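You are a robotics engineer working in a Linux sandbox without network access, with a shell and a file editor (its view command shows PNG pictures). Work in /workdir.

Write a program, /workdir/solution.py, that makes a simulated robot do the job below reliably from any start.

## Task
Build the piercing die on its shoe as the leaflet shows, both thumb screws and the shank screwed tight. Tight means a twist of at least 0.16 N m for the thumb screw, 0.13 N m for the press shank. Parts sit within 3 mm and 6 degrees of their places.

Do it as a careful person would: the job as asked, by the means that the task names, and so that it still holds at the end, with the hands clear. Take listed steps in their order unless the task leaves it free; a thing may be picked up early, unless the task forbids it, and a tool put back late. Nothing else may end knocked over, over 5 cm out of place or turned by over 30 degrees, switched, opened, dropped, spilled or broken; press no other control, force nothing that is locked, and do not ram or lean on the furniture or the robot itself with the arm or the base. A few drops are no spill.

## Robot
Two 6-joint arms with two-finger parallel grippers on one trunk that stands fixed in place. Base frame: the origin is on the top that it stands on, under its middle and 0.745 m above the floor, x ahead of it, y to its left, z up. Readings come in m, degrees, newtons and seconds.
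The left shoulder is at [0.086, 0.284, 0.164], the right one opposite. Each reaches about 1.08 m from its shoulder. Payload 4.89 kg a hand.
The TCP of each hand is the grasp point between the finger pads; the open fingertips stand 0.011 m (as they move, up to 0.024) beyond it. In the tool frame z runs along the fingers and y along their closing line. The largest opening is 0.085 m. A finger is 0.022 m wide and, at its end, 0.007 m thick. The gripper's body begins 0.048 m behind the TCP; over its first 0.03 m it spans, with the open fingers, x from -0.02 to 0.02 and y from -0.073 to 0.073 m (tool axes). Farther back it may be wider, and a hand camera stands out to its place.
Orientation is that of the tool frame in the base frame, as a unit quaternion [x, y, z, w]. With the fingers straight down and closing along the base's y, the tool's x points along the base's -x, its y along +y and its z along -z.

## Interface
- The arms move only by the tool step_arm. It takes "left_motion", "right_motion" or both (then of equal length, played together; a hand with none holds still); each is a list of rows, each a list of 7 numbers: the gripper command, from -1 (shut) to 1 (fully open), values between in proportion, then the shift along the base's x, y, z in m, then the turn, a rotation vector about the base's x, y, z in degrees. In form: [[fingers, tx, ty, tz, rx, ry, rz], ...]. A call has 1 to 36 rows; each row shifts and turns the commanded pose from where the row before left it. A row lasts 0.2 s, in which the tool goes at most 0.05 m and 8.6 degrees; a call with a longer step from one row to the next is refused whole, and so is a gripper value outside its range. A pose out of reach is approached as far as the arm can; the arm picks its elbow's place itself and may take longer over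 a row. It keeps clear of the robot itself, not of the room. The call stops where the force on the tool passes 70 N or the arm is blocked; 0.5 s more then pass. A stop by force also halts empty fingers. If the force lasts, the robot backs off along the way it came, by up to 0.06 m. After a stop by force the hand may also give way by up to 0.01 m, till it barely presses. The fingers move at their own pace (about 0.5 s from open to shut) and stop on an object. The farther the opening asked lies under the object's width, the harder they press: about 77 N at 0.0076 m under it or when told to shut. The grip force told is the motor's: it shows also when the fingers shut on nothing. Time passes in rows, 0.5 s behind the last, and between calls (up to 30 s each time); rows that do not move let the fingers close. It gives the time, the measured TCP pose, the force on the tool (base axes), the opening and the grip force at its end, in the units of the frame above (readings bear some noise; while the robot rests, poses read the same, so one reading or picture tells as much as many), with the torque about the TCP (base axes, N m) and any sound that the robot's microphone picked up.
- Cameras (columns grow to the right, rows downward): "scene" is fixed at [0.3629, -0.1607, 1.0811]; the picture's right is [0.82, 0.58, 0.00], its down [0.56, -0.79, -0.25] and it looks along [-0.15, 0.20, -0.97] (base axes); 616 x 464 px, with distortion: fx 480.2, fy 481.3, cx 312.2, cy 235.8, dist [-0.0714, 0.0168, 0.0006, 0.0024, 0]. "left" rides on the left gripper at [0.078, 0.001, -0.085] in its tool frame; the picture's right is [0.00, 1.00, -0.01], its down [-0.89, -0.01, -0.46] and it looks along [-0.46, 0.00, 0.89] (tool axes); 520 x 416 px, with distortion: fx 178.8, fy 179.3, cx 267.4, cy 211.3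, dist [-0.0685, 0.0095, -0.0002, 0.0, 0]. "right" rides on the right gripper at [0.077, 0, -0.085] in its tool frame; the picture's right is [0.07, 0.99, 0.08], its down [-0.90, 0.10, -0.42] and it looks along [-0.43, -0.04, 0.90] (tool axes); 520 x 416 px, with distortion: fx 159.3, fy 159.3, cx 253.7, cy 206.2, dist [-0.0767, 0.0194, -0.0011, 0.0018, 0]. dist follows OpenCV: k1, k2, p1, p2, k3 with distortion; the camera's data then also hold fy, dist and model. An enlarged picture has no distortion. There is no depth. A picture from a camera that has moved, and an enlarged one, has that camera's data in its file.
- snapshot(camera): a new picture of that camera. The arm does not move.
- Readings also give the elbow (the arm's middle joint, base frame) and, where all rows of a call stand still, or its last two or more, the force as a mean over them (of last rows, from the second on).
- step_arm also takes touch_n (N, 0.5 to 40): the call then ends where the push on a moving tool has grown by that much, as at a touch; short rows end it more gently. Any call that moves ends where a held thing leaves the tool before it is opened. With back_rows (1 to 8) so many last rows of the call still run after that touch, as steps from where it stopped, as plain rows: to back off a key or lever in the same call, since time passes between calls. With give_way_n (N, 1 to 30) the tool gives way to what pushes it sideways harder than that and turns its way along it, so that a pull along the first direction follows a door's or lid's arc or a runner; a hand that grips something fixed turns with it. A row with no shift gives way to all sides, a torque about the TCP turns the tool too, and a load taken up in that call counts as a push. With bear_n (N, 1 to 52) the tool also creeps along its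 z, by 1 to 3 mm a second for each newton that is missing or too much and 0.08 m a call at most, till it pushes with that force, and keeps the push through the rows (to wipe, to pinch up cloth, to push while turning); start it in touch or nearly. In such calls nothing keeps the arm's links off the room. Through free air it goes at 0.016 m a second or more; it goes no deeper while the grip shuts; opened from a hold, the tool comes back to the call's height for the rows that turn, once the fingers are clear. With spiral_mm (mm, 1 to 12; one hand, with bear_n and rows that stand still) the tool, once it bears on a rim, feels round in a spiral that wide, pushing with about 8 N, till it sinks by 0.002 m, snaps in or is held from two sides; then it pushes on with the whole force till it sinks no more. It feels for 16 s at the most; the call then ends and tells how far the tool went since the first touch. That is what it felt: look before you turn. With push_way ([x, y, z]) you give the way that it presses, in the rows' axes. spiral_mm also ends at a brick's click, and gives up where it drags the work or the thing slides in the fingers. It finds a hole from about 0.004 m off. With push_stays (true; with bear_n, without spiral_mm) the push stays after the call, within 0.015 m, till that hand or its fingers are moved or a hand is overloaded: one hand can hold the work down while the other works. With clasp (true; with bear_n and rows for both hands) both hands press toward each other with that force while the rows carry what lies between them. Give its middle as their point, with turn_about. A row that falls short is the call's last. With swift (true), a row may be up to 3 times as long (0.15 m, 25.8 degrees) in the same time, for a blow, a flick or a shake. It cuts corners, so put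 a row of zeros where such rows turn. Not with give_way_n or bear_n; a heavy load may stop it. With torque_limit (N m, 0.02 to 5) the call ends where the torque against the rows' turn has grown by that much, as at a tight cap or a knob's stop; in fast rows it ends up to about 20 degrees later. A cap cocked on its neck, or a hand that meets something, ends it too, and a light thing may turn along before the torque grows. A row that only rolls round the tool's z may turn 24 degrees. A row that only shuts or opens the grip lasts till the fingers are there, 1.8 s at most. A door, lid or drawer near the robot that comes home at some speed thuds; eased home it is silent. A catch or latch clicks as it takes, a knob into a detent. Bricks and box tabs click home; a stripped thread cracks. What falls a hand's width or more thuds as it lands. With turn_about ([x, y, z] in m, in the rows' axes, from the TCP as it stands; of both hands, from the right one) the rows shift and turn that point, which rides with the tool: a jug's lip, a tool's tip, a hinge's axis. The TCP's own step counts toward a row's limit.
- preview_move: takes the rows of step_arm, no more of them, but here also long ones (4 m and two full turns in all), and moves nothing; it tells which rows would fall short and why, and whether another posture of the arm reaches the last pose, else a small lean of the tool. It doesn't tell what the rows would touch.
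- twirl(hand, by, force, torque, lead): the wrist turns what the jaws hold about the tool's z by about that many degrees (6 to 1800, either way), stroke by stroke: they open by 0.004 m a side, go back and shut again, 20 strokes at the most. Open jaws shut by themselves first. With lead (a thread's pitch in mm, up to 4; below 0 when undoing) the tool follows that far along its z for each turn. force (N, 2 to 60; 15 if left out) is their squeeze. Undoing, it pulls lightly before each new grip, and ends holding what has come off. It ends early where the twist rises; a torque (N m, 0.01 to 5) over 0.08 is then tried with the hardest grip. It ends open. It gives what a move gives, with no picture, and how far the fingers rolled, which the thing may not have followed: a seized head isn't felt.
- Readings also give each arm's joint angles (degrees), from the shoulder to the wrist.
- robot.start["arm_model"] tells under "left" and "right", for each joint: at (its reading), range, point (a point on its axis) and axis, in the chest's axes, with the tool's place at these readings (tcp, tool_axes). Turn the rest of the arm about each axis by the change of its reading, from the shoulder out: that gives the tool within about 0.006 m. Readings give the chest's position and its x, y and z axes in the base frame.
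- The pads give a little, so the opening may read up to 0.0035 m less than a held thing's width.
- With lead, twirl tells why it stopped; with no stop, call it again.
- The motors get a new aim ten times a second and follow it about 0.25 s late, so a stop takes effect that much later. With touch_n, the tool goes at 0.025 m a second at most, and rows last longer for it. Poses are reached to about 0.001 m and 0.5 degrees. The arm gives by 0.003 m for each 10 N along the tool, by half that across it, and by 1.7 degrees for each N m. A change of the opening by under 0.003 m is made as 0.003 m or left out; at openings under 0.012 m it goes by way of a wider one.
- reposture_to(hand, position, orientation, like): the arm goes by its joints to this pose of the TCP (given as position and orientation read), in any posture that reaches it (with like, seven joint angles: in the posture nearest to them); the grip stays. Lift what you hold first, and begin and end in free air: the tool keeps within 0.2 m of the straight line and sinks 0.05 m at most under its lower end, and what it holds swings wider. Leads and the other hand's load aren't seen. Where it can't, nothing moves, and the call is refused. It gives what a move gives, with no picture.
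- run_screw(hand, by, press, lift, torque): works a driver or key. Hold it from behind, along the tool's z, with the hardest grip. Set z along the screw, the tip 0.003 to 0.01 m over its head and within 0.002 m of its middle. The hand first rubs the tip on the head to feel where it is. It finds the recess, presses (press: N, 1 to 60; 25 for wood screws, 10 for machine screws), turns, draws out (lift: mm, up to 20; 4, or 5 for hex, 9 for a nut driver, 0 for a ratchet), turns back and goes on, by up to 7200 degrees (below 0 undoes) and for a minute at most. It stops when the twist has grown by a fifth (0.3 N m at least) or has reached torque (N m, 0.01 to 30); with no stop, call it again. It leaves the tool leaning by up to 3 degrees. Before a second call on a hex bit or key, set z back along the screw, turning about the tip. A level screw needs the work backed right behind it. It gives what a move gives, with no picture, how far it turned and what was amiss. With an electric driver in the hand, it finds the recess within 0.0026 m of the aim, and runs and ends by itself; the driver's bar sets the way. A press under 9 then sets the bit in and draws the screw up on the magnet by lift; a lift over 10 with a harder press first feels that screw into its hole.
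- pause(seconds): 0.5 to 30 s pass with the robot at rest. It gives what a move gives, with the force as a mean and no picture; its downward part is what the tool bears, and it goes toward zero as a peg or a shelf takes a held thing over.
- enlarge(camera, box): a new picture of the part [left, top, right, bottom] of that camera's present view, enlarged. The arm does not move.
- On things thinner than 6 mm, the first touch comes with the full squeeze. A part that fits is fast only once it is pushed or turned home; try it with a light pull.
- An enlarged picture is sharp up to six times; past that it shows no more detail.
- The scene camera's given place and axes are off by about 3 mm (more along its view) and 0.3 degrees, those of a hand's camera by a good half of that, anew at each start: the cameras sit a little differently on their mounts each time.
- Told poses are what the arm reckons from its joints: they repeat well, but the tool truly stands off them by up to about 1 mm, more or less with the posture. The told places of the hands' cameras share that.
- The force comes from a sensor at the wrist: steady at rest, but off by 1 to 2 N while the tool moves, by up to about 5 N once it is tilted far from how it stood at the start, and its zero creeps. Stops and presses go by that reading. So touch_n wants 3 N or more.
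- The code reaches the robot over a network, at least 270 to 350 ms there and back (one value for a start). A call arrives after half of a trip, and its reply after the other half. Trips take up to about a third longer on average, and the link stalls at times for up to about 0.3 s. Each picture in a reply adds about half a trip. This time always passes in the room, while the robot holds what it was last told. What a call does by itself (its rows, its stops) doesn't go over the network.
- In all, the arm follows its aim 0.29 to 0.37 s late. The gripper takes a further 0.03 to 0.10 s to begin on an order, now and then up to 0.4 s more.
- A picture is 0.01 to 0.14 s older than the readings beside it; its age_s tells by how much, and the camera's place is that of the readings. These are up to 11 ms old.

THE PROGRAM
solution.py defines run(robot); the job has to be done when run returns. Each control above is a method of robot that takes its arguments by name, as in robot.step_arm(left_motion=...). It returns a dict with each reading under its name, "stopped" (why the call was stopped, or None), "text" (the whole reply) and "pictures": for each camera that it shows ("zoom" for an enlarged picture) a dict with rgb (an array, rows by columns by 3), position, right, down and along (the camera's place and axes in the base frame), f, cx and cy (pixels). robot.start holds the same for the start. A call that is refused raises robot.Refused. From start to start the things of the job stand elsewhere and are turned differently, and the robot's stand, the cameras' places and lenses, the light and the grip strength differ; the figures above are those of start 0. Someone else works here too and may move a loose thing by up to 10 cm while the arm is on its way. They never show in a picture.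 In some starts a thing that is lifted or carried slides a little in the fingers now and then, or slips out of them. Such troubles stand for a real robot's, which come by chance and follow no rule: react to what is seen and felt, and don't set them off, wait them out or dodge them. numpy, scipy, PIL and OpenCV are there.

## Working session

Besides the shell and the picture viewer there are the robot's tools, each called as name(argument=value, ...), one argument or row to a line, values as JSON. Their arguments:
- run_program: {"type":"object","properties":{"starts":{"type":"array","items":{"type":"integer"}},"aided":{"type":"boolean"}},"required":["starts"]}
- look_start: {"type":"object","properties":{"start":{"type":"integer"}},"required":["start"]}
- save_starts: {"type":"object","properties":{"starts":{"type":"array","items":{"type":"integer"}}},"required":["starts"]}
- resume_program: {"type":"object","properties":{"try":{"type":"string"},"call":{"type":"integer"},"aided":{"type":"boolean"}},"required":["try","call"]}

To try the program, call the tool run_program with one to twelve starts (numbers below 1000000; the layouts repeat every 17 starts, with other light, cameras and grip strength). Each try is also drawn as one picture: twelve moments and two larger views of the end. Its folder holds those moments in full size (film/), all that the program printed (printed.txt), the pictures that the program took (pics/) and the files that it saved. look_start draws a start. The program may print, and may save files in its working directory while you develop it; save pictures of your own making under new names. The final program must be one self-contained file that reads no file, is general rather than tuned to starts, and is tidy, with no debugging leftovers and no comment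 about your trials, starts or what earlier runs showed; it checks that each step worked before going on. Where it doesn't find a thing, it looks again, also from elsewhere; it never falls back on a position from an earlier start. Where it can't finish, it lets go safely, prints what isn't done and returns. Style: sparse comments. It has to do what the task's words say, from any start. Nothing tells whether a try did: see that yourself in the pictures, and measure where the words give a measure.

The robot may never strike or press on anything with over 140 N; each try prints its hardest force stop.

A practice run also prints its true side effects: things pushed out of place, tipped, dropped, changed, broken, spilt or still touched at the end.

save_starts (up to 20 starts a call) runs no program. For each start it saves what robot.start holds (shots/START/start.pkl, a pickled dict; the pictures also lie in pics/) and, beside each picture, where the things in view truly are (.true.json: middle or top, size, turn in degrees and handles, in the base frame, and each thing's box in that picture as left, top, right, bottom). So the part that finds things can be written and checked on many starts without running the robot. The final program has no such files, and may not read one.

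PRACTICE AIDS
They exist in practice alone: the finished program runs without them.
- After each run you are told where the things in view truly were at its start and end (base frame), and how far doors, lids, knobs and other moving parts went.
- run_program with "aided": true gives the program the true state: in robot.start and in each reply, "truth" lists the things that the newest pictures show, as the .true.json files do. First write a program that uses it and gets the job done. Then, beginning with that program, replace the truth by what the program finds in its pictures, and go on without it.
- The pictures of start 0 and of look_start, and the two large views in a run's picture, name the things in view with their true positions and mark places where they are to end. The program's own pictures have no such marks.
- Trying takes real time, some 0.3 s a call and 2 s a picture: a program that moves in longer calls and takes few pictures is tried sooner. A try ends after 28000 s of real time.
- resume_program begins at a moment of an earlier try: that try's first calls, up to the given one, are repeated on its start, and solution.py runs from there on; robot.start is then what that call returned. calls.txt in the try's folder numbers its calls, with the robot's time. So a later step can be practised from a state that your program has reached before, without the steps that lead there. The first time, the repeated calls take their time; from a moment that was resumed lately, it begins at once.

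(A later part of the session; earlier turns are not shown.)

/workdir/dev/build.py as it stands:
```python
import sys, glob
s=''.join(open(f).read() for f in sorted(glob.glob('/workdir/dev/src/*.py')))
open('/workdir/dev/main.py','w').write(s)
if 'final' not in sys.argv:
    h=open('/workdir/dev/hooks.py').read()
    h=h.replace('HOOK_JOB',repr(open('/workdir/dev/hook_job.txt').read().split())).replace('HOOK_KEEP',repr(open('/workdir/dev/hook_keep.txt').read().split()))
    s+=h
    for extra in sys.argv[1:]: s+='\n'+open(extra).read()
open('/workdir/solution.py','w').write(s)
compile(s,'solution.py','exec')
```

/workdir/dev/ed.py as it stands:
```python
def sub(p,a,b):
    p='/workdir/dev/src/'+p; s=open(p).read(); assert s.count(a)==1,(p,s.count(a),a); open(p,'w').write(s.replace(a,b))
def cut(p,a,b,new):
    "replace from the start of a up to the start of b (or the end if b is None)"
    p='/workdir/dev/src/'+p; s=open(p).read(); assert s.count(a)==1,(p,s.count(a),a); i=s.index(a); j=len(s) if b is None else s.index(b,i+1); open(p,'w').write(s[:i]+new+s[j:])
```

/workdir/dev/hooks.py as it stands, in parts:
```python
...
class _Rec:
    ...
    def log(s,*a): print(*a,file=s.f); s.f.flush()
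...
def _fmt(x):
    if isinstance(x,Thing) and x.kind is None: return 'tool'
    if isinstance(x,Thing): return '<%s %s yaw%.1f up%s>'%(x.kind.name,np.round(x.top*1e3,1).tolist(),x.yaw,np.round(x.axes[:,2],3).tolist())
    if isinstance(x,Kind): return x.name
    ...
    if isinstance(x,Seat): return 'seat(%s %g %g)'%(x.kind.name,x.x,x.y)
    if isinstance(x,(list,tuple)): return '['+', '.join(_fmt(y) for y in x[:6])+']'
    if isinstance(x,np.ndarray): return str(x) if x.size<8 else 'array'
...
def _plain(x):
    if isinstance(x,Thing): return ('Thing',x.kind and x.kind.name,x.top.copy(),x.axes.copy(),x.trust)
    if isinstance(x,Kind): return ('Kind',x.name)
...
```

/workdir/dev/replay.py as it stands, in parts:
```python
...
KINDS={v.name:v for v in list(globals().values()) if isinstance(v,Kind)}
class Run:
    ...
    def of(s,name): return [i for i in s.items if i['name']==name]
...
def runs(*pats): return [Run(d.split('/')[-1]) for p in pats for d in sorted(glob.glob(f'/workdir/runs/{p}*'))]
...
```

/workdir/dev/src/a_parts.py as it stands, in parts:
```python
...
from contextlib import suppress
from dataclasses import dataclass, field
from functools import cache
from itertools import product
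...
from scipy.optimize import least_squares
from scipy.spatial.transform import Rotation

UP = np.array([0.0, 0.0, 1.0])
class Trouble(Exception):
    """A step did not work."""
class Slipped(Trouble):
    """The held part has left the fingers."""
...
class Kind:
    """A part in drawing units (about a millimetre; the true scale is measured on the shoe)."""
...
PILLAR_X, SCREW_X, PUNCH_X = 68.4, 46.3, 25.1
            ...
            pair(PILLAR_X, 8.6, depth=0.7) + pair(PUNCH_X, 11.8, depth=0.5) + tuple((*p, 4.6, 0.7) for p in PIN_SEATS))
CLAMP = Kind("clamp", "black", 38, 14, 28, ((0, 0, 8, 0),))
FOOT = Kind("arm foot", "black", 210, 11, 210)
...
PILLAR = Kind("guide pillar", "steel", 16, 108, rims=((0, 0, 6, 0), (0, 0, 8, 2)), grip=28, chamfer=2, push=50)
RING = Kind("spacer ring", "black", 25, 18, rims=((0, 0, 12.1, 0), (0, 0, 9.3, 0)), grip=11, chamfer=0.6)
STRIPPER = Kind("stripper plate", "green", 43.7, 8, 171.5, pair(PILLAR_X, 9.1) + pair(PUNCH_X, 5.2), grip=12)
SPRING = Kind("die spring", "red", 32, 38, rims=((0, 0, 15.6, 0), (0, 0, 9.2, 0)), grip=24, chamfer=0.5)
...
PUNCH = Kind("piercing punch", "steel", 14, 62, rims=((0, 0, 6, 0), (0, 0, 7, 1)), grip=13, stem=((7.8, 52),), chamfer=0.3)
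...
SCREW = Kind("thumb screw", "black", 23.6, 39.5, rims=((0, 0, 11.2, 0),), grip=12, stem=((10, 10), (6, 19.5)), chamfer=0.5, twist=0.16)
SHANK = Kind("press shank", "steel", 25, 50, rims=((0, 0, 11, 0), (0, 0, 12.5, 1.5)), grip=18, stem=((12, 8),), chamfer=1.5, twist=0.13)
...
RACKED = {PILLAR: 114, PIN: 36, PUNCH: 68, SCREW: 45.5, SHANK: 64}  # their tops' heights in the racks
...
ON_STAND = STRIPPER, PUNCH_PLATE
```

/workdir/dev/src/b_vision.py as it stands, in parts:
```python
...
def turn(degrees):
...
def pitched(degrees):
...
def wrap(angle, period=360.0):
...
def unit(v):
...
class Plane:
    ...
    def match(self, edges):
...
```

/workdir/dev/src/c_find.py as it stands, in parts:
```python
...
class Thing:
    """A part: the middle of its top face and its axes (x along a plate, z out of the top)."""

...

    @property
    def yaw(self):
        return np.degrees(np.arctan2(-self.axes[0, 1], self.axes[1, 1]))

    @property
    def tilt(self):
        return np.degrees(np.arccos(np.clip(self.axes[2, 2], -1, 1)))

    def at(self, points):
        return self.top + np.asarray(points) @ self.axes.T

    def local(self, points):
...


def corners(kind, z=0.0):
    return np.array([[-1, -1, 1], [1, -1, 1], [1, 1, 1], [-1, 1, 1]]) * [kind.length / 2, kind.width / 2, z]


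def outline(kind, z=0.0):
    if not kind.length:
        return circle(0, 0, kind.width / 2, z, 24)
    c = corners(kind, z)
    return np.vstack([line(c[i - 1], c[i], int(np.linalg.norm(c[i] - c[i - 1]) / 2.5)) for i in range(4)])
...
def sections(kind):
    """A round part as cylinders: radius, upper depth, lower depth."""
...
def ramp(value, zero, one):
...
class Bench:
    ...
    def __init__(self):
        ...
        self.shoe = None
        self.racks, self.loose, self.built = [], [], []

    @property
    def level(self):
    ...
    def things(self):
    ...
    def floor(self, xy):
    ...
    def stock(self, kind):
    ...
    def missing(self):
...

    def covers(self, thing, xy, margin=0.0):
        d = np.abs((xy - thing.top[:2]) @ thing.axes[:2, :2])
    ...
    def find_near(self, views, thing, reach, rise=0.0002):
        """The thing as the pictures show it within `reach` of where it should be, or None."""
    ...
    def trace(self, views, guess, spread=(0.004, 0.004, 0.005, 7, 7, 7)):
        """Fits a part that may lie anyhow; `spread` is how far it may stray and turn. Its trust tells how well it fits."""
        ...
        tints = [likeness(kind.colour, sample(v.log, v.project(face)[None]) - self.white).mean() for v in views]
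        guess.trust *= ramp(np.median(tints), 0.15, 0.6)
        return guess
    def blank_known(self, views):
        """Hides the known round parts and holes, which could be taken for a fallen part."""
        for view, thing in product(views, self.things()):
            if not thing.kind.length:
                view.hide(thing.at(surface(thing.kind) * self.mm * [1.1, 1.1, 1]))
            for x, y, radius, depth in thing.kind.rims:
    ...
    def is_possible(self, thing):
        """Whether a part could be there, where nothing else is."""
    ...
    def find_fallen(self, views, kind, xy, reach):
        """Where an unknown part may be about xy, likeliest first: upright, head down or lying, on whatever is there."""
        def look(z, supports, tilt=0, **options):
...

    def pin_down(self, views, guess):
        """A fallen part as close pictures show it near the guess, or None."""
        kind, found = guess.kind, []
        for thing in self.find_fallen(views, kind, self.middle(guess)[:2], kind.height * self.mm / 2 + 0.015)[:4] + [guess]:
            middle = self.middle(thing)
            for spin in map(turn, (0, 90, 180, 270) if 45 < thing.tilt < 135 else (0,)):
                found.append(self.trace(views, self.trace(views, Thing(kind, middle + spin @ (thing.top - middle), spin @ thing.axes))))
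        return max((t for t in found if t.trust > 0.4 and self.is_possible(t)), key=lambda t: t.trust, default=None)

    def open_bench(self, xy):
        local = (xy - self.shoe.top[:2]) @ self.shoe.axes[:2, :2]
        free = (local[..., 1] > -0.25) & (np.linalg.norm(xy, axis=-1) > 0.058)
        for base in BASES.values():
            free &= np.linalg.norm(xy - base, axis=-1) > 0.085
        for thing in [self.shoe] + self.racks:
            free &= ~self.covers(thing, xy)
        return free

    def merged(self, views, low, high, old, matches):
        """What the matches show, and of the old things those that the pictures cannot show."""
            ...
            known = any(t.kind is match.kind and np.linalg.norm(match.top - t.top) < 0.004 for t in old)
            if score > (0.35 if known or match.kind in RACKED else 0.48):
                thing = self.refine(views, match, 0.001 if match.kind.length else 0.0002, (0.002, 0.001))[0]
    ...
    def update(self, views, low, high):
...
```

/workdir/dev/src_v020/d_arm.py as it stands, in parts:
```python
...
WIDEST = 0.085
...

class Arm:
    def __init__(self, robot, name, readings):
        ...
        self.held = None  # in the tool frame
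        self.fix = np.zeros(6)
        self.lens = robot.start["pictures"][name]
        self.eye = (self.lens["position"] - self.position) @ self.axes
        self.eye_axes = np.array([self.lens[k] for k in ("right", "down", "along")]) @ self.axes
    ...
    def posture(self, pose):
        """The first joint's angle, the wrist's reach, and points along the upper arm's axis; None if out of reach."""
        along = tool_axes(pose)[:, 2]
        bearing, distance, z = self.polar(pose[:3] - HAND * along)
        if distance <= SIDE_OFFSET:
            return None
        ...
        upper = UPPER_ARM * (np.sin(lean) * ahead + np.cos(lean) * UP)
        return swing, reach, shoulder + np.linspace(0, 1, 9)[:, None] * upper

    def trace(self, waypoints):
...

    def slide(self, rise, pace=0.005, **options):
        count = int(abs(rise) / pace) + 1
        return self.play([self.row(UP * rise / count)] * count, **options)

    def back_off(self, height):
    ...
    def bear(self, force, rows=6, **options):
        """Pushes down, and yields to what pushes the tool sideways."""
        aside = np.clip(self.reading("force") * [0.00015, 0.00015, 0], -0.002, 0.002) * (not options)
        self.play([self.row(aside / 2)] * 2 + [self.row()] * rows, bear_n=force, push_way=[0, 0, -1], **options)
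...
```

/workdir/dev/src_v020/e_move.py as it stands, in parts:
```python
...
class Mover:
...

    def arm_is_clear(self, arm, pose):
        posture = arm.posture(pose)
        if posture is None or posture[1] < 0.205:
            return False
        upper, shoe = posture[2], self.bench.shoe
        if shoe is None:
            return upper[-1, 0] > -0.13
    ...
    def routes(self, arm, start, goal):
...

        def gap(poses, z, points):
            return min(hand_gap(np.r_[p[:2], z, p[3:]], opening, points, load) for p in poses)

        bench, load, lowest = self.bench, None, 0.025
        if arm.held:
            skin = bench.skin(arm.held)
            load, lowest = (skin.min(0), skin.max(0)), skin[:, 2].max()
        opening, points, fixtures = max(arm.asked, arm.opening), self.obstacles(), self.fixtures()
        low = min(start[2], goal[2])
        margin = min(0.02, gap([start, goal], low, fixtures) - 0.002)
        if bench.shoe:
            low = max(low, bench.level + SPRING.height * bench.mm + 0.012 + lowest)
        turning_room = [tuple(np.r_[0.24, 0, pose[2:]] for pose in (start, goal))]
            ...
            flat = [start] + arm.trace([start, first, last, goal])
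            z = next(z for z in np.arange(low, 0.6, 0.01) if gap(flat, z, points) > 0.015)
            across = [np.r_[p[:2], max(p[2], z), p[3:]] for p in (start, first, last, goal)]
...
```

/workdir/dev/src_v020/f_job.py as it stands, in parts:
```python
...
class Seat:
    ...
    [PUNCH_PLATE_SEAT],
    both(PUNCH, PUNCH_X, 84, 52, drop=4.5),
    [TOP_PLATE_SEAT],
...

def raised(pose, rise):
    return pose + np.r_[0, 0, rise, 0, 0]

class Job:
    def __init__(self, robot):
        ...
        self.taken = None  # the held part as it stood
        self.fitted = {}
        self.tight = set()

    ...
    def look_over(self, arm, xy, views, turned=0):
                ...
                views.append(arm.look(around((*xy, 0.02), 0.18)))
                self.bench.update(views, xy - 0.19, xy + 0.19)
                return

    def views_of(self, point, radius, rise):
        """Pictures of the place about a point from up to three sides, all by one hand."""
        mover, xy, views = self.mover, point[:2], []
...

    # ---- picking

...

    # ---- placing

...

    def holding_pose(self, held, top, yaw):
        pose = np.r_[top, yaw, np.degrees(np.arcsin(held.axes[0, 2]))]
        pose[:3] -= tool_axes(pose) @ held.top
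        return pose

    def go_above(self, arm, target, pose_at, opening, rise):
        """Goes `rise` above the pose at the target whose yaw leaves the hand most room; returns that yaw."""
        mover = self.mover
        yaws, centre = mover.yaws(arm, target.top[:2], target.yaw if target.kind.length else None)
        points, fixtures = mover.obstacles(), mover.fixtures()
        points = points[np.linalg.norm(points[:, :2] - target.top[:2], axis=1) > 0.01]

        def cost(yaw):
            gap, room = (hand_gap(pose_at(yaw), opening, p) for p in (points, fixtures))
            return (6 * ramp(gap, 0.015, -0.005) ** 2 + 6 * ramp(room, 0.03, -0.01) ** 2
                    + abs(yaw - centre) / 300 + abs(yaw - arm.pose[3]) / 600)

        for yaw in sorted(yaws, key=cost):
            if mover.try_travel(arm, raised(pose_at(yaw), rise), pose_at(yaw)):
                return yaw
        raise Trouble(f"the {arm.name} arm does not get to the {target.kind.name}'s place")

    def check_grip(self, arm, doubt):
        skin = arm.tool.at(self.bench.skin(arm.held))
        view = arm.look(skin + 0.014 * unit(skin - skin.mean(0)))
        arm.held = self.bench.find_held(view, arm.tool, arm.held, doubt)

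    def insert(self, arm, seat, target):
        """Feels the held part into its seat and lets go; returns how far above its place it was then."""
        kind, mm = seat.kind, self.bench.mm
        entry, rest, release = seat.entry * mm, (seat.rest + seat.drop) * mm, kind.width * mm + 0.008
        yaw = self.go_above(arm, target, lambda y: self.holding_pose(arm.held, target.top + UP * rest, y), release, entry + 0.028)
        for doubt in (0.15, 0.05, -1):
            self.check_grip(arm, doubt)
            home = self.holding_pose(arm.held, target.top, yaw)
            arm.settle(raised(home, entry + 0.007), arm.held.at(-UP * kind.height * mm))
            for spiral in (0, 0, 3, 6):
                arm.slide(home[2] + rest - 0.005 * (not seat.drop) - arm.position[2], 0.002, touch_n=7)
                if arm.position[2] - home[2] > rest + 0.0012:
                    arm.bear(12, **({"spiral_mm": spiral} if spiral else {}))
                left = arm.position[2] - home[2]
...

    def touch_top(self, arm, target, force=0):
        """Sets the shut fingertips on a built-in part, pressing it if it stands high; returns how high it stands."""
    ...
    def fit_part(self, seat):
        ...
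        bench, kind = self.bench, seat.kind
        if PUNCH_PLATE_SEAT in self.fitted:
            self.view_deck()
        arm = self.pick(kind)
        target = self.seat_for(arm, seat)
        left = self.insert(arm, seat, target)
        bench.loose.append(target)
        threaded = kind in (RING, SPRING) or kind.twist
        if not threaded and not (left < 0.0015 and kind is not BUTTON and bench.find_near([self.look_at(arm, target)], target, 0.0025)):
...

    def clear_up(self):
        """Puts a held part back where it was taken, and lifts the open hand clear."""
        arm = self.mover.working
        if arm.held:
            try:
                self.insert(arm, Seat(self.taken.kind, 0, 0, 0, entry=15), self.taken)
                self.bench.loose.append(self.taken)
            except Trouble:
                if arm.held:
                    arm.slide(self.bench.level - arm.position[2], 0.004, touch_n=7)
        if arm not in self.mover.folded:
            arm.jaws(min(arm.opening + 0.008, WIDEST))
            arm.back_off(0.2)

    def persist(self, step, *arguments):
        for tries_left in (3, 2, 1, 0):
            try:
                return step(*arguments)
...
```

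```bash
cd /workdir && cat > /tmp/e1.py <<'E'
exec(open('/workdir/dev/ed.py').read())
# ---- bench
sub('c_find.py','        self.racks, self.loose, self.built = [], [], []\n','        self.racks, self.loose, self.built = [], [], []\n        self.missed = []  # parts as they were thought to lie when a pick failed\n')
sub('c_find.py','''    def covers(self''','''    def turned(self, thing, spin):
        middle = self.middle(thing)
        return replace(thing, top=middle + spin @ (thing.top - middle), axes=spin @ thing.axes)

    def apart(self, a, b):
        return np.linalg.norm(self.middle(a) - self.middle(b))

    def misses(self, thing):
        return sum(t.kind is thing.kind and self.apart(t, thing) < 0.008 for t in self.missed)

    def covers(self''')
sub('a_parts.py','import dataclass, field','import dataclass, field, replace')
sub('a_parts.py','Kind("clamp", "black", 38, 14, 28, ((0, 0, 8, 0),))','Kind("clamp", "black", 38, 14, 28)')
sub('c_find.py','''            if not thing.kind.length:
                view.hide''','''            if not thing.kind.length or thing.kind is CLAMP:
                view.hide''')
sub('c_find.py','guess.trust *= ramp(np.median(tints), 0.15, 0.6)','guess.trust *= ramp(np.median(tints), 0.15, 0.6)')
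cut('c_find.py','    def pin_down','    def open_bench','''    def pin_down(self, views, guess):
        """A fallen part as close pictures show it near the guess, or None."""
        kind = guess.kind
        guesses = self.find_fallen(views, kind, self.middle(guess)[:2], kind.height * self.mm / 2 + 0.015)[:4] + [guess]
        found = [self.trace(views, self.trace(views, self.turned(thing, turn(angle))))
                 for thing in guesses for angle in ((0, 90, 180, 270) if thing.lying else (0,))]
        best = max((t for t in found if t.trust > 0.4 and self.is_possible(t)), key=lambda t: t.trust, default=None)
        if best and not kind.length and np.sin(np.radians(best.tilt)) * kind.height < 3:
            best.axes = pitched(180 * (best.tilt > 90))
        return self.turned(best, pitched(180)) if best and best.tilt > 135 and not kind.stem else best

    def find_again(self, view, thing):
        """A loose part as the hand sees it from just above, or None."""
        if not thing.fallen:
            return self.find_near([view], thing, 0.006, 0.001 if thing.kind in ON_STAND else 0.0001)
        found = self.trace([view], thing, (0.002, 0.002, 0, 0, 0, 3))
        return found if found.trust > 0.3 else None

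''')
sub('c_find.py','''        if not kind.length:
            guess.axes = turn(np.degrees(np.arctan2(guess.axes[1, 2], guess.axes[0, 2]))) @ pitched(guess.tilt)
''','''        if not kind.length:
            guess.axes = turn(np.degrees(np.arctan2(guess.axes[1, 2], guess.axes[0, 2] + 1e-6))) @ pitched(guess.tilt)
''')
sub('c_find.py','''    def at(self, points):''','''    @property
    def lying(self):
        return 45 < self.tilt < 135

    def at(self, points):''')
sub('c_find.py','if score > (0.35 if known or match.kind in RACKED else 0.48):','if score > (0.35 if known or match.kind in RACKED else 0.48) and self.misses(match) < 2:')

# ---- arm
sub('d_arm.py','''class Arm:''','''def lowest(pose, boxes):
    return pose[2] + (boxes * tool_axes(pose)[2]).min(1).sum(1).min()


def side_gap(pose, opening, points):
    """The hand's distance from those points that reach up to it."""
    return hand_gap(pose, opening, points[points[:, 2] > lowest(pose, hand_boxes(opening)) - 0.0005])


class Arm:''')
sub('d_arm.py','''"""The first joint's angle, the wrist's reach, and points along the upper arm's axis; None if out of reach."""''','''"""The wrist's reach, points along the upper arm and points along the wrist's links; None if out of reach."""''')
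sub('d_arm.py','''        bearing, distance, z = self.polar(pose[:3] - HAND * along)
''','''        centre = pose[:3] - HAND * along
        bearing, distance, z = self.polar(centre)
''')
sub('d_arm.py','''        return swing, reach, shoulder + np.linspace(0, 1, 9)[:, None] * upper
''','''        forearm_end = np.r_[self.base, SHOULDER_Z + wrist[1]] + wrist[0] * ahead
        joints = np.array([centre + 0.1 * along, centre, forearm_end + SIDE_OFFSET * aside, forearm_end])
        return reach, np.linspace(shoulder, shoulder + upper, 9), np.vstack(np.linspace(joints[:-1], joints[1:], 3)[1:])
''')
sub('d_arm.py','''        self.fix = np.zeros(6)
''','''        self.fix = np.zeros(6)
        self.tare = np.zeros(3)
''')
sub('d_arm.py','''            else:
                break

    def slide''','''            else:
                break
        self.tare = self.reading("force")

    def slide''')
sub('d_arm.py','np.clip(self.reading("force") * [','np.clip((self.reading("force") - self.tare) * [')

# ---- mover
sub('e_move.py','''    def arm_is_clear(self, arm, pose):
        posture = arm.posture(pose)
        if posture is None or posture[1] < 0.205:
            return False
        upper, shoe = posture[2], self.bench.shoe
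''','''    def wrist_is_clear(self, arm, pose):
        """The wrist comes down among the parts only where the hand is pitched far."""
        posture = abs(pose[4]) > 25 and arm.posture(pose)
        return not posture or cdist(posture[2], np.vstack([self.obstacles(), self.fixtures()])).min() > 0.07

    def arm_is_clear(self, arm, pose):
        posture = arm.posture(pose)
        if posture is None or posture[0] < 0.205 or not self.wrist_is_clear(arm, pose):
            return False
        upper, shoe = posture[1], self.bench.shoe
''')
sub('a_parts.py','from scipy.spatial.transform','from scipy.spatial.distance import cdist\nfrom scipy.spatial.transform')
sub('e_move.py','''        def gap(poses, z, points):
            return min(hand_gap(np.r_[p[:2], z, p[3:]], opening, points, load) for p in poses)

        bench, load, lowest = self.bench, None, 0.025
        if arm.held:
            skin = bench.skin(arm.held)
            load, lowest = (skin.min(0), skin.max(0)), skin[:, 2].max()
''','''        def gap(poses, z, points):
            return min(hand_gap(np.r_[p[:2], z, p[3:]], opening, points, load) for p in poses)

        def passes(poses, z):
            return gap(poses, z, points) > 0.015 and all(self.wrist_is_clear(arm, np.r_[p[:2], z, p[3:]]) for p in poses)

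        bench, load, hang = self.bench, None, 0.025
        if arm.held:
            skin = bench.skin(arm.held)
            load, hang = (skin.min(0), skin.max(0)), -min((skin @ tool_axes(pose)[2]).min() for pose in (start, goal))
''')
sub('e_move.py','+ 0.012 + lowest)','+ 0.012 + hang)')
sub('e_move.py','z = next(z for z in np.arange(low, 0.6, 0.01) if gap(flat, z, points) > 0.015)','z = next((z for z in np.arange(low, 0.36, 0.01) if passes(flat, z)), max(low, 0.36))')

# ---- job
sub('f_job.py','both(PUNCH, PUNCH_X, 84, 52, drop=4.5)','both(PUNCH, PUNCH_X, 84, 52)')
sub('f_job.py','''class Job:''','''def hold_angle(up):
    """The pitch at which a held part stands upright; `up` is its axis in the tool frame. Held by its ends, it never does."""
    return 90 if abs(up[1]) > 0.7 else np.degrees(np.arctan2(up[0], -up[2]))


class Job:''')
sub('f_job.py','''def raised(pose''','''STEEPEST = 52  # the most that the hand is pitched
SEARCH_SPOTS = np.array([(0.25, 0), (0.25, 0.27), (0.25, -0.27), (0.03, 0.19), (0.03, -0.19)])


def raised(pose''')
sub('f_job.py',']\n\n\nSTEEPEST',']\nSTEEPEST')
sub('f_job.py','''        self.fitted = {}
''','''        self.lost_at = SEARCH_SPOTS[0]
        self.failed_grips = []
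        self.fitted = {}
''')
cut('f_job.py','    # ---- picking','    # ---- placing','''    # ---- lost parts

    def close_views(self, thing):
        return self.views_of(self.bench.middle(thing), max(thing.kind.length, thing.kind.height) * self.bench.mm / 2 + 0.025, 0.12)

    def look_closely(self, guess):
        views = self.close_views(guess)
        self.bench.blank_known(views)
        return self.bench.pin_down(views, guess) if views else None

    def look_for(self, kind, xy):
        """Looks about xy for a part that may lie anyhow, and checks the likeliest places from close by."""
        def weight(thing):
            return thing.trust * 0.8 ** bench.misses(thing)

        bench, checked, found = self.bench, [], []
        views = self.views_of(np.r_[xy, bench.level + 0.015], 0.16, 0.2)
        bench.blank_known(views)
        for guess in sorted(bench.find_fallen(views, kind, xy, 0.19), key=weight, reverse=True):
            worth_it = len(checked) < 3 and weight(guess) > max([0.2] + [weight(t) - 0.1 for t in found])
            if worth_it and all(bench.apart(guess, t) > 0.03 for t in checked):
                checked.append(guess)
                found += filter(None, [self.look_closely(guess)])
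        bench.loose += sorted(found, key=weight)[-1:]

    def look_in_seat(self, seat):
        target = self.seat_for(self.mover.working, seat)
        views = self.close_views(target)
        if views and (thing := self.bench.trace(views, target, (0.0005, 0.0005, 0.003, 1, 1, 1))).trust > 0.55:
            self.bench.loose.append(thing)

    def restock(self, kind):
        """Looks for what is missing of a kind: where a part was lost, in its seats, then all over the bench."""
        searches = [partial(self.look_for, kind, self.lost_at)]
        searches += [partial(self.look_in_seat, s) for seats in LEAFLET for s in seats if s.kind is kind and s not in self.fitted]
        searches += [self.search_again]
        searches += [partial(self.look_for, kind, xy) for xy in sorted(SEARCH_SPOTS, key=lambda xy: np.linalg.norm(xy - self.lost_at))]
        for search in searches:
            if kind in self.bench.missing():
                search()
        if not self.bench.stock(kind):
            raise Trouble(f"no {kind.name} was found")
        return self.bench.stock(kind)

    # ---- picking

    def as_gripped(self, thing, axes):
        """The thing and its width between the fingers; of two like ends, the one toward the hand counts as its top."""
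        up = thing.axes[:, 2] @ axes
        if thing.lying and not thing.kind.stem and up[2] > 0:
            thing = self.bench.turned(thing, thing.axes @ np.diag([1, -1, -1]) @ thing.axes.T)
        return thing, (thing.kind.height if abs(up[1]) > 0.7 else thing.kind.width) * self.bench.mm

    def grip_pose(self, thing, yaw, pitch=0, spot=None):
        """The pose that takes a thing by its top or at a spot of it; a fallen one goes between the pads' lowest corners."""
        kind, mm = thing.kind, self.bench.mm
        axes = tool_axes([0, 0, 0, yaw, pitch])
        thing, width = self.as_gripped(thing, axes)
        if thing.tilt < 45:
            depth = (min(kind.grip, kind.height - 1.7) if thing.fallen else kind.grip) * mm / 2
            point, up = thing.at(-UP * depth), thing.axes[:, 2] @ axes
            aside, overlap = 0, (depth - 0.011 * abs(up[0])) / -up[2]
        else:
            point = thing.at(np.multiply(spot or -UP * min(kind.grip, sections(kind)[0][2]) / 2, mm))
            overlap = min((point[2] - self.bench.skin(thing)[:, 2].min() - 0.0012) / np.abs(axes[2]).sum(), 0.008)
            aside = np.sign(pitch) * (overlap - 0.011)
        return np.r_[point - axes @ (aside, 0, tip_reach(width) - overlap), yaw, pitch]

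    def grip_poses(self, arm, thing):
        kind, xy = thing.kind, thing.top[:2]
        yaws = self.mover.yaws(arm, xy, thing.yaw if kind.length or 10 < thing.tilt < 170 else None)[0]
        pitches = (0, -10, 10, -20, 20) if thing.tilt < 45 else (0, -20, 20, 30, 40, 45)
        options = list(product(yaws, pitches, [None] + [(0, 0, -kind.height / 2)] * (thing.lying and kind is PILLAR)))
        if thing.lying and kind is not PILLAR:  # by its ends, for where it lies against something
            options += product(self.mover.yaws(arm, xy, thing.yaw + 90)[0], [0], [(0, y, -kind.height / 2) for y in (0, -7, 7)])
        return [self.grip_pose(thing, *option) for option in options]

    def grasps(self, thing):
        """Ways to take the thing, as (cost, arm, pose, opening)."""
        mover, xy = self.mover, thing.top[:2]
        points, fixtures = mover.obstacles(thing), mover.fixtures()
        for arm in (arm for arm in mover.arms if mover.way_for(arm, xy)[1] >= 0.19):
            for pose in self.grip_poses(arm, thing):
                gripped, width = self.as_gripped(thing, tool_axes(pose))
                hold, opening = abs(hold_angle(gripped.axes[:, 2] @ tool_axes(pose))), width + (0.008 if thing.lying else 0.012)
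                if hold > (25 if thing.tilt < 45 else 140):
                    continue
                if not all(mover.arm_is_clear(arm, raised(pose, rise)) for rise in (0, 0.04 + thing.kind.height * self.bench.mm)):
                    continue
                gap = min(side_gap(raised(pose, rise), opening, points) for rise in (0.002 * thing.fallen, 0.02))
                room = min(hand_gap(raised(pose, rise), opening, fixtures) for rise in (0, 0.06))
                failures = sum((np.abs(pose - failed) < (0.01, 0.01, 0.01, 25, 15)).all() for failed in self.failed_grips)
                if gap > 0.0005 and room > 0:
                    yield (np.hypot(pose[4], hold) / 7 + 5 * (hold > STEEPEST) + 5 * failures + 1.5 * (arm in mover.folded)
                           + abs(pose[3] - mover.yaws(arm, xy)[1]) / 300 + 6 * ramp(gap, 0.012, 0) ** 2
                           + 5 * ramp(room, 0.045, 0) ** 2), arm, pose, opening

    def hover_over(self, things):
        """Brings a hand above one of the things, first any that may be in the way; returns it, the arm and the grip pose."""
        def order(option):
            cost, *_, thing = option
            return not (thing.fallen or self.bench.covers(self.bench.shoe, thing.top[:2])), cost

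        tries = Counter()
        for _, arm, pose, opening, thing in sorted(((*grasp, thing) for thing in things for grasp in self.grasps(thing)), key=order):
            key = thing, arm, pose[3] // 60, pose[4]
            tries[key] += 1
            if tries[key] < 3 and self.mover.try_visit(arm, opening, raised(pose, thing.kind.grip * self.bench.mm + 0.025), pose):
                return thing, arm, pose
        raise Trouble(f"no hand can get at the {things[0].kind.name}")

    def look_at(self, arm, thing, margin=0.012):
        kind, mm = thing.kind, self.bench.mm
        if kind.length:
            return arm.look(thing.at(corners(kind) * mm + np.sign(corners(kind)) * margin))
        ends = [thing.top, thing.at(-UP * kind.height * mm * thing.lying)]
        return arm.look(np.vstack([around(end, kind.width * mm / 2 + margin) for end in ends]))

    def close_on(self, arm, thing, pose):
        """Goes down on the thing and grips it; where that fails, lets go and rises."""
        hover, opening = arm.position[2], arm.asked
        thing, width = self.as_gripped(thing, tool_axes(pose))
        arm.settle(raised(pose, thing.kind.grip * self.bench.mm + 0.008))
        if arm.slide(pose[2] - arm.position[2], 0.003, touch_n=6):
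            if arm.position[2] > pose[2] + 0.004:
                arm.back_off(hover)
                return False
            arm.slide(0.0015 if thing.fallen else 0.0025)
        if not arm.grip(width):
            arm.jaws(opening)
            arm.back_off(hover)
            return False
        up, top = thing.axes[:, 2] @ arm.axes, arm.tool.local(thing.top)
        if abs(up[1]) > 0.7:
            up, side = unit(up * [0, 1, 0]), UP
        else:
            up, side, top = unit(up * [1, 0, 1]), (0, 1, 0), top * [1, 0, 1]
        arm.held, self.taken = Thing(thing.kind, top, np.column_stack([np.cross(side, up), side, up])), thing
        return True

    def pick(self, kind):
        """Takes up a part of this kind so that it can be held upright; returns the arm that holds it."""
        bench = self.bench
        for _ in range(8):
            thing, arm, pose = self.hover_over(self.restock(kind))
            view = self.look_at(arm, thing, 0.035)
            found = bench.find_again(view, thing)
            if found and not thing.fallen and bench.notice(view, found.top[:2], 0.05):
                continue
            bench.loose.remove(thing)
            self.lost_at = thing.top[:2]
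            if found and self.close_on(arm, found, np.r_[found.at(thing.local(pose[:3])), pose[3] + wrap(found.yaw - thing.yaw), pose[4]]):
                arm.slide(0.035, 0.006)
                if abs(hold_angle(arm.held.axes[:, 2])) < STEEPEST + 2:
                    return arm
                self.set_down(arm)
            else:
                bench.missed.append(thing)
                self.failed_grips += [pose] * bool(found)
                if not thing.fallen:
                    self.look_over(arm, thing.top[:2], [])
        raise Trouble(f"no {kind.name} could be picked up")

''')
sub('a_parts.py','from functools import cache','from functools import cache, partial')
cut('f_job.py','    def holding_pose','    def check_grip','''    def holding_pose(self, held, top, yaw):
        pose = np.r_[top, yaw, hold_angle(held.axes[:, 2])]
        pose[:3] -= tool_axes(pose) @ held.top
        return pose

    def go_above(self, arm, target, pose_at, opening, rise, toll=lambda yaw: 0):
        """Goes `rise` above the pose at the target whose yaw leaves the hand most room; returns that yaw."""
        mover, options = self.mover, []
        yaws, centre = mover.yaws(arm, target.top[:2], target.yaw if target.kind.length else None)
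        points, fixtures = mover.obstacles(), mover.fixtures()
        points = points[np.linalg.norm(points[:, :2] - target.top[:2], axis=1) > 0.01]
        for yaw in yaws:
            pose = pose_at(yaw)
            gap, room = (side_gap(pose, opening, p) for p in (points, fixtures))
            if mover.arm_is_clear(arm, pose) and (abs(pose[4]) < 25 or min(gap, room) > 0):
                options.append((6 * ramp(gap, 0.015, -0.005) ** 2 + 6 * ramp(room, 0.03, -0.01) ** 2
                                + abs(yaw - centre) / 300 + abs(yaw - arm.pose[3]) / 600 + toll(yaw), yaw))
        for _, yaw in sorted(options):
            if mover.try_travel(arm, raised(pose_at(yaw), rise), pose_at(yaw)):
                return yaw
        raise Trouble(f"the {arm.name} arm does not get to the {target.kind.name}'s place")

    def set_down(self, arm):
        """Puts a fallen part on a free spot of the bench for a better grip, on its side unless it was upright."""
        bench, held, points = self.bench, arm.held, self.mover.obstacles()
        spots = bench.shoe.at([(x, y, 0) for x in np.arange(-0.16, 0.17, 0.02) for y in (-0.11, -0.13, -0.15)])[:, :2]
        xy = spots[cdist(spots, points[:, :2]).min(1).argmax()]
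        hold, opening = hold_angle(held.axes[:, 2]), min(arm.opening + 0.01, WIDEST)
        pitch = max(hold - np.copysign(90, hold) * (self.taken.tilt > 45), -25)

        def laid(yaw):
            axes = tool_axes([0, 0, 0, yaw, pitch])
            thing = Thing(held.kind, axes @ held.top, axes @ held.axes, fallen=True)
            shift = np.r_[xy - bench.middle(thing)[:2], bench.level - bench.skin(thing)[:, 2].min()]
            return np.r_[shift, yaw, pitch], squared(replace(thing, top=thing.top + shift))

        def toll(yaw):
            thing = laid(yaw)[1]
            return min((grasp[0] for grasp in self.grasps(thing)), default=30) / 3 if thing.lying else 0

        target = Thing(held.kind, np.r_[xy, bench.level], bench.shoe.axes)
        pose, thing = laid(self.go_above(arm, target, lambda yaw: laid(yaw)[0], opening, 0.04, toll))
        arm.slide(-0.045, 0.002, touch_n=5)
        arm.slide(0.001)
        arm.jaws(opening)
        arm.back_off(pose[2] + 0.06)
        self.lost_at = xy
        bench.loose += filter(None, [self.look_closely(thing)])

''')
sub('c_find.py','''        if not kind.length:
            guess.axes = turn(np.degrees(np.arctan2(guess.axes[1, 2], guess.axes[0, 2] + 1e-6))) @ pitched(guess.tilt)
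''','''        guess = squared(guess)
''')
sub('c_find.py','''def corners(kind''','''def squared(thing):
    """The same thing; a round one is turned about its own axis till its y axis is level."""
    x, y, _ = thing.axes[:, 2]
    return thing if thing.kind.length else replace(thing, axes=turn(np.degrees(np.arctan2(y, x + 1e-6))) @ pitched(thing.tilt))


def corners(kind''')
cut('f_job.py','    def insert(self','    def touch_top','''    def stand_off(self, held, seat, target):
        """How far above its place a held part is let go."""
        fingertips = lowest(self.holding_pose(held, target.top, 0), hand_boxes(seat.kind.width * self.bench.mm)[:1])
        return max((seat.rest + seat.drop) * self.bench.mm, self.bench.floor(target.top[:2]) + 0.0015 - fingertips)

    def insert(self, arm, seat, target):
        """Feels the held part into its seat and lets go; returns how far above its place it was then."""
        kind, mm = seat.kind, self.bench.mm
        entry, rest, release = seat.entry * mm, self.stand_off(arm.held, seat, target), kind.width * mm + 0.008
        yaw = self.go_above(arm, target, lambda y: self.holding_pose(arm.held, target.top + UP * rest, y), release, entry + 0.028)
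        for doubt in (0.15, 0.05, -1):
            self.check_grip(arm, doubt)
            home, rest = self.holding_pose(arm.held, target.top, yaw), self.stand_off(arm.held, seat, target)
            beyond = 0.005 * (rest < seat.rest * mm + 0.001)
            arm.settle(raised(home, entry + 0.007), arm.held.at(-UP * kind.height * mm))
            for spiral in (0, 0, 3, 6):
                arm.slide(home[2] + rest - beyond - arm.position[2], 0.002, touch_n=7)
                if arm.position[2] - home[2] > rest + 0.0012:
                    arm.bear(12, **({"spiral_mm": spiral} if spiral else {}))
                left = arm.position[2] - home[2]
                if left < rest + 0.0012 or (spiral and left < max(rest + 0.002, min(entry - 0.005, 0.005))):
                    arm.jaws(release)
                    arm.back_off(home[2] + rest + 0.025 + max(kind.grip * mm, entry * (kind in (RING, SPRING, STRIPPER))))
                    return left
            arm.back_off(home[2] + entry + 0.028)
        raise Trouble(f"the {kind.name} does not go into its place")

''')
sub('f_job.py','''        if PUNCH_PLATE_SEAT in self.fitted:
            self.view_deck()
        arm = self.pick(kind)
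        target = self.seat_for(arm, seat)
        left = self.insert(arm, seat, target)
        bench.loose.append(target)
''','''        stock = self.restock(kind)
        if PUNCH_PLATE_SEAT in self.fitted:
            self.view_deck()
        arm, left = self.mover.working, seat.entry * bench.mm
        target = self.seat_for(arm, seat)
        fell_in = [t for t in stock if t.fallen and t.tilt < 6 and (np.abs(t.top - target.top) < (0.003, 0.003, left)).all()]
        if fell_in:
            bench.loose.remove(fell_in[0])
        else:
            arm = self.pick(kind)
            target = self.seat_for(arm, seat)
            left = self.insert(arm, seat, target)
        bench.loose.append(target)
''')
cut('f_job.py','    def clear_up','    def persist','''    def clear_up(self):
        """Puts a held part back where it was taken, and lifts the open hand clear."""
        arm = self.mover.working
        self.lost_at = arm.position[:2]
        with suppress(Trouble):
            if arm.held and self.taken.fallen:
                self.set_down(arm)
            elif arm.held:
                self.insert(arm, Seat(self.taken.kind, 0, 0, 0, entry=15), self.taken)
                self.bench.loose.append(self.taken)
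        if arm.held:
            arm.slide(self.bench.level - arm.position[2], 0.004, touch_n=7)
        if arm not in self.mover.folded:
            arm.jaws(min(arm.opening + 0.008, WIDEST))
            arm.back_off(0.2)

''')
E
python3 /tmp/e1.py && grep -n "posture" dev/src/*.py && python3 dev/build.py
```

```text
dev/src/d_arm.py:115:    def posture(self, pose):
dev/src/e_move.py:49:        posture = abs(pose[4]) > 25 and arm.posture(pose)
dev/src/e_move.py:50:        return not posture or cdist(posture[2], np.vstack([self.obstacles(), self.fixtures()])).min() > 0.07
dev/src/e_move.py:53:        posture = arm.posture(pose)
dev/src/e_move.py:54:        if posture is None or posture[0] < 0.205 or not self.wrist_is_clear(arm, pose):
dev/src/e_move.py:56:        upper, shoe = posture[1], self.bench.shoe
```

```bash
cd /workdir && cat > /tmp/e1.py <<'E'
exec(open('/workdir/dev/ed.py').read())
sub('c_find.py','''    def apart(self''','''    def flipped(self, thing):
        return squared(self.turned(thing, thing.axes @ np.diag([1, -1, -1]) @ thing.axes.T))

    def apart(self''')
sub('c_find.py','return self.turned(best, pitched(180)) if best','return self.flipped(best) if best')
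sub('f_job.py','self.bench.turned(thing, thing.axes @ np.diag([1, -1, -1]) @ thing.axes.T)','self.bench.flipped(thing)')
E
python3 /tmp/e1.py
cat >> dev/replay.py <<'E'
class FakeRobot:
    start=pickle.load(open('/workdir/shots/40/start.pkl','rb'))
def job_for(b):
    J=Job(FakeRobot()); J.bench=J.mover.bench=b; J.mover.folded={J.mover.arms[0]:20}; J.shoe_for={a:b.shoe for a in J.mover.arms}; return J
E
cat > dev/y7.py <<'E'
exec(open('/workdir/dev/replay.py').read())
for R in runs('021'):
    r=R.name[-3:]; P=pickle.load(open('/tmp/poses%s.pkl'%r,'rb')); ok=[]
    for i,it in enumerate(R.of('drop')):
        if i not in P: continue
        b=R.bench(it); J=job_for(b); th=squared(Thing(KINDS[it['kind']],*P[i],fallen=True)); b.loose.append(th)
        t0=time.time(); G=sorted(J.grasps(th),key=lambda g:g[0])
        if G and th.tilt<10: ok.append('%.0f'%G[0][0]); continue
        print(r,i,it['kind'],'%.0f'%th.tilt,len(G),'%.1fs'%(time.time()-t0),*['%.1f %s y%.0f p%.0f o%.0f low%.1f|'%(g[0],g[1].name[0],g[2][3],g[2][4],g[3]*1e3,(lowest(g[2],hand_boxes(g[3]-0.008))-b.floor(th.top[:2]))*1e3) for g in G[:2]])
    print(ok)
E
python3 dev/y7.py
```

```text
140 0 gauge pin 87 24 0.1s 9.3 l y-9 p45 o21 low0.7| 9.6 l y-9 p40 o21 low0.7|Traceback (most recent call last):
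  File "/workdir/dev/y7.py", line 7, in <module>
    t0=time.time(); G=sorted(J.grasps(th),key=lambda g:g[0])
                      ~~~~~~^^^^^^^^^^^^^^^^^^^^^^^^^^^^^^^^
  File "<string>", line 1379, in grasps
  File "<string>", line 1369, in grip_poses
TypeError: can't multiply sequence by non-int of type 'numpy.bool'
```

```bash
cd /workdir && cat > /tmp/e1.py <<'E'
exec(open('/workdir/dev/ed.py').read())
sub('c_find.py','return np.degrees(np.arccos(np.clip(self.axes[2, 2], -1, 1)))','return float(np.degrees(np.arccos(np.clip(self.axes[2, 2], -1, 1))))')
E
python3 /tmp/e1.py; sed -i 's/G\[:2\]/G[:1]/' dev/y7.py; python3 dev/y7.py
```

```text
140 0 gauge pin 87 24 0.1s 9.3 l y-9 p45 o21 low0.7|
140 2 piercing punch 88 8 0.1s 19.4 l y-56 p20 o22 low1.5|
140 5 stripper plate 5 0 0.0s
140 10 guide pillar 90 42 0.1s 9.2 l y-82 p45 o23 low0.9|
140 12 spacer ring 90 8 0.1s 19.1 l y17 p0 o25 low3.9|
['2', '2', '0', '0', '0', '0', '0']
141 5 piercing punch 87 12 0.1s 18.4 l y-71 p0 o69 low1.7|
141 6 guide pillar 90 7 0.1s 15.0 l y-127 p30 o24 low0.8|
141 7 gauge pin 94 0 0.1s
141 9 spacer ring 89 29 0.1s 9.0 l y-40 p45 o33 low1.8|
141 11 spacer ring 96 0 0.1s
141 13 piercing punch 88 22 0.1s 16.9 r y126 p20 o22 low1.1|
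['0', '2', '0', '3']
142 1 die button 90 6 0.1s 20.3 l y-143 p30 o30 low2.5|
142 3 gauge pin 92 18 0.1s 11.7 r y120 p45 o21 low1.9|
142 6 guide pillar 89 46 0.1s 9.1 l y-73 p45 o24 low1.1|
142 7 gauge pin 91 4 0.1s 19.4 l y22 p0 o37 low1.7|
142 10 punch plate 12 20 0.0s 0.1 l y-73 p0 o55 low-7.5|
['0', '0', '0', '0', '0', '2']
143 2 guide pillar 90 20 0.1s 9.1 l y-56 p45 o24 low32.3|
['0', '0', '0', '0']
144 2 piercing punch 87 19 0.1s 9.0 l y-89 p40 o21 low2.6|
144 3 die spring 89 34 0.1s 11.6 r y203 p45 o38 low4.5|
144 4 guide pillar 90 15 0.1s 10.7 r y86 p45 o23 low0.6|
144 7 gauge pin 91 9 0.0s 18.1 l y25 p0 o36 low2.3|
['0', '0', '0', '0', '2', '2', '0']
145 5 gauge pin 88 30 0.1s 9.4 l y80 p45 o20 low1.9|
145 10 gauge pin 86 30 0.1s 9.2 l y81 p45 o20 low1.6|
145 11 thumb screw 71 30 0.1s 7.4 l y31 p40 o30 low2.1|
145 12 gauge pin 88 36 0.0s 9.3 l y84 p45 o20 low2.0|
['0', '0', '0', '2', '9', '1', '0']
```

```bash
cd /workdir && cat > /tmp/e1.py <<'E'
exec(open('/workdir/dev/ed.py').read())
sub('f_job.py','point, up = thing.at(-UP * depth), thing.axes[:, 2] @ axes','point, up = thing.at(np.multiply(spot or 0, mm) - UP * depth), thing.axes[:, 2] @ axes')
sub('f_job.py','''        options = list(product(yaws, pitches, [None] + [(0, 0, -kind.height / 2)] * (thing.lying and kind is PILLAR)))
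''','''        spots = [None] + [(0, 0, -kind.height / 2)] * (thing.lying and kind is PILLAR)
        spots += [(-28, 0, 0), (28, 0, 0)] * (thing.fallen and kind.length > 0)
        options = list(product(yaws, pitches, spots))
''')
E
python3 /tmp/e1.py
cat > /tmp/t.py <<'E'
exec(open('/workdir/dev/replay.py').read())
for r,i in (('141',7),('140',5),('141',5),('140',2)):
    R=runs('021_start'+r)[0]; P=pickle.load(open('/tmp/poses%s.pkl'%r,'rb')); it=R.of('drop')[i]
    b=R.bench(it); J=job_for(b); th=squared(Thing(KINDS[it['kind']],*P[i],fallen=True))
    print(r,i,len(list(J.grasps(th))),th.yaw,[(u.kind.name,round(cdist(b.skin(u),b.skin(th)).min()*1e3),th.local(u.top)*1e3) for u in b.things() if cdist(b.skin(u),b.skin(th)).min()<0.025])
E
python3 /tmp/t.py
```

```text
141 7 0 -57.88052590926051 [('spacer ring', 2, array([-11.66,  17.57,  -7.46])), ('spacer ring', 17, array([ -8.82, -28.87, -45.66]))]
140 5 24 8.926328502907282 [('shoe', 9, array([-17.42, 132.28,  -9.97])), ('clamp', 14, array([-35.93,  24.9 , -23.18])), ('rack', 0, array([ 68.2 , -96.05,  -4.19])), ('punch plate', 1, array([-67.8 , -60.09,  -5.97])), ('die button', 7, array([99.84, 20.37, -3.04])), ('gauge pin', 21, array([ 98.89, -41.8 ,  11.84]))]
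141 5 12 -160.76579198829745 [('die button', 1, array([-16.26,  15.32, -11.39]))]
140 2 8 -56.256335805599555 [('die button', 5, array([-15.27,   5.33,  16.51])), ('spacer ring', 5, array([-11.91, -20.06, -54.08]))]
```

```bash
cd /workdir && cat > /tmp/e1.py <<'E'
exec(open('/workdir/dev/ed.py').read())
sub('f_job.py','''        bench.blank_known(views)
        for guess in''','''        bench.update(views, xy - 0.19, xy + 0.19)
        if kind not in bench.missing() or not views:
            return
        bench.blank_known(views)
        for guess in''')
E
python3 /tmp/e1.py
cat > dev/slip.py <<'E'
_ins=Job.insert; _done=set(); _rng=[]
def _insert(self,arm,seat,target):
    if not _rng: _rng.append(np.random.default_rng(int(self.bench.mm*1e9)))
    rng=_rng[0]; follow=Arm.follow
    def dropping(arm,poses):
        rows=arm.rows(poses); k=int(len(rows)*rng.uniform(0.25,1)); arm.held=None; arm.asked=arm.opening+0.012
        arm.play(rows[:k]+[[arm.row()[0]]+r[1:] for r in rows[k:k+2]]+[arm.row()]*3); _R.log('DROP',seat.kind.name); raise Slipped(seat.kind.name.split()[-1])
    if seat.top and seat not in _done and rng.random()<{RING:.3,SCREW:.5,SHANK:.7}.get(seat.kind,0.35): Arm.follow=dropping
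    _done.add(seat)
    try: return _ins(self,arm,seat,target)
    finally: Arm.follow=follow
Job.insert=_insert
Job.turn_in=lambda s,seat,d: None
Job.tighten=lambda s,seat: s.tight.add(seat)
Job.centre_deck=lambda s: None
_print=print
def print(*a,**k):
    if 'file' in k or not str(a[0]).startswith('Trying'): _print(*a,**k)
    else: _R.log('PRINT',*a)
E
echo "find_shoe feel_shoe calibrate survey look_over hover_over pick close_on insert touch_top view_deck turn_in tighten fit_part centre_deck clear_up take_stock look_for look_in_seat search_again set_down" > dev/hook_job.txt
echo "update find_near find_held notice find_built pin_down find_fallen find_again" > dev/hook_keep.txt
python3 - <<'E'
p='/workdir/dev/hooks.py'; s=open(p).read()
s=s.replace("return '<%s %s yaw%.1f up%s>'%(x.kind.name,np.round(x.top*1e3,1).tolist(),x.yaw,np.round(x.axes[:,2],3).tolist())","return '<%s %s yaw%.1f up%s%s>'%(x.kind.name,np.round(x.top*1e3,1).tolist(),x.yaw,np.round(x.axes[:,2],2).tolist(),' F%.2f'%x.trust*x.fallen)")
s=s.replace("x.axes.copy(),x.trust)","x.axes.copy(),x.trust,x.fallen)").replace("for y in x[:6]","for y in x[:4]")
open(p,'w').write(s)
E
python3 dev/build.py dev/slip.py
```

```text
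(no output)
```

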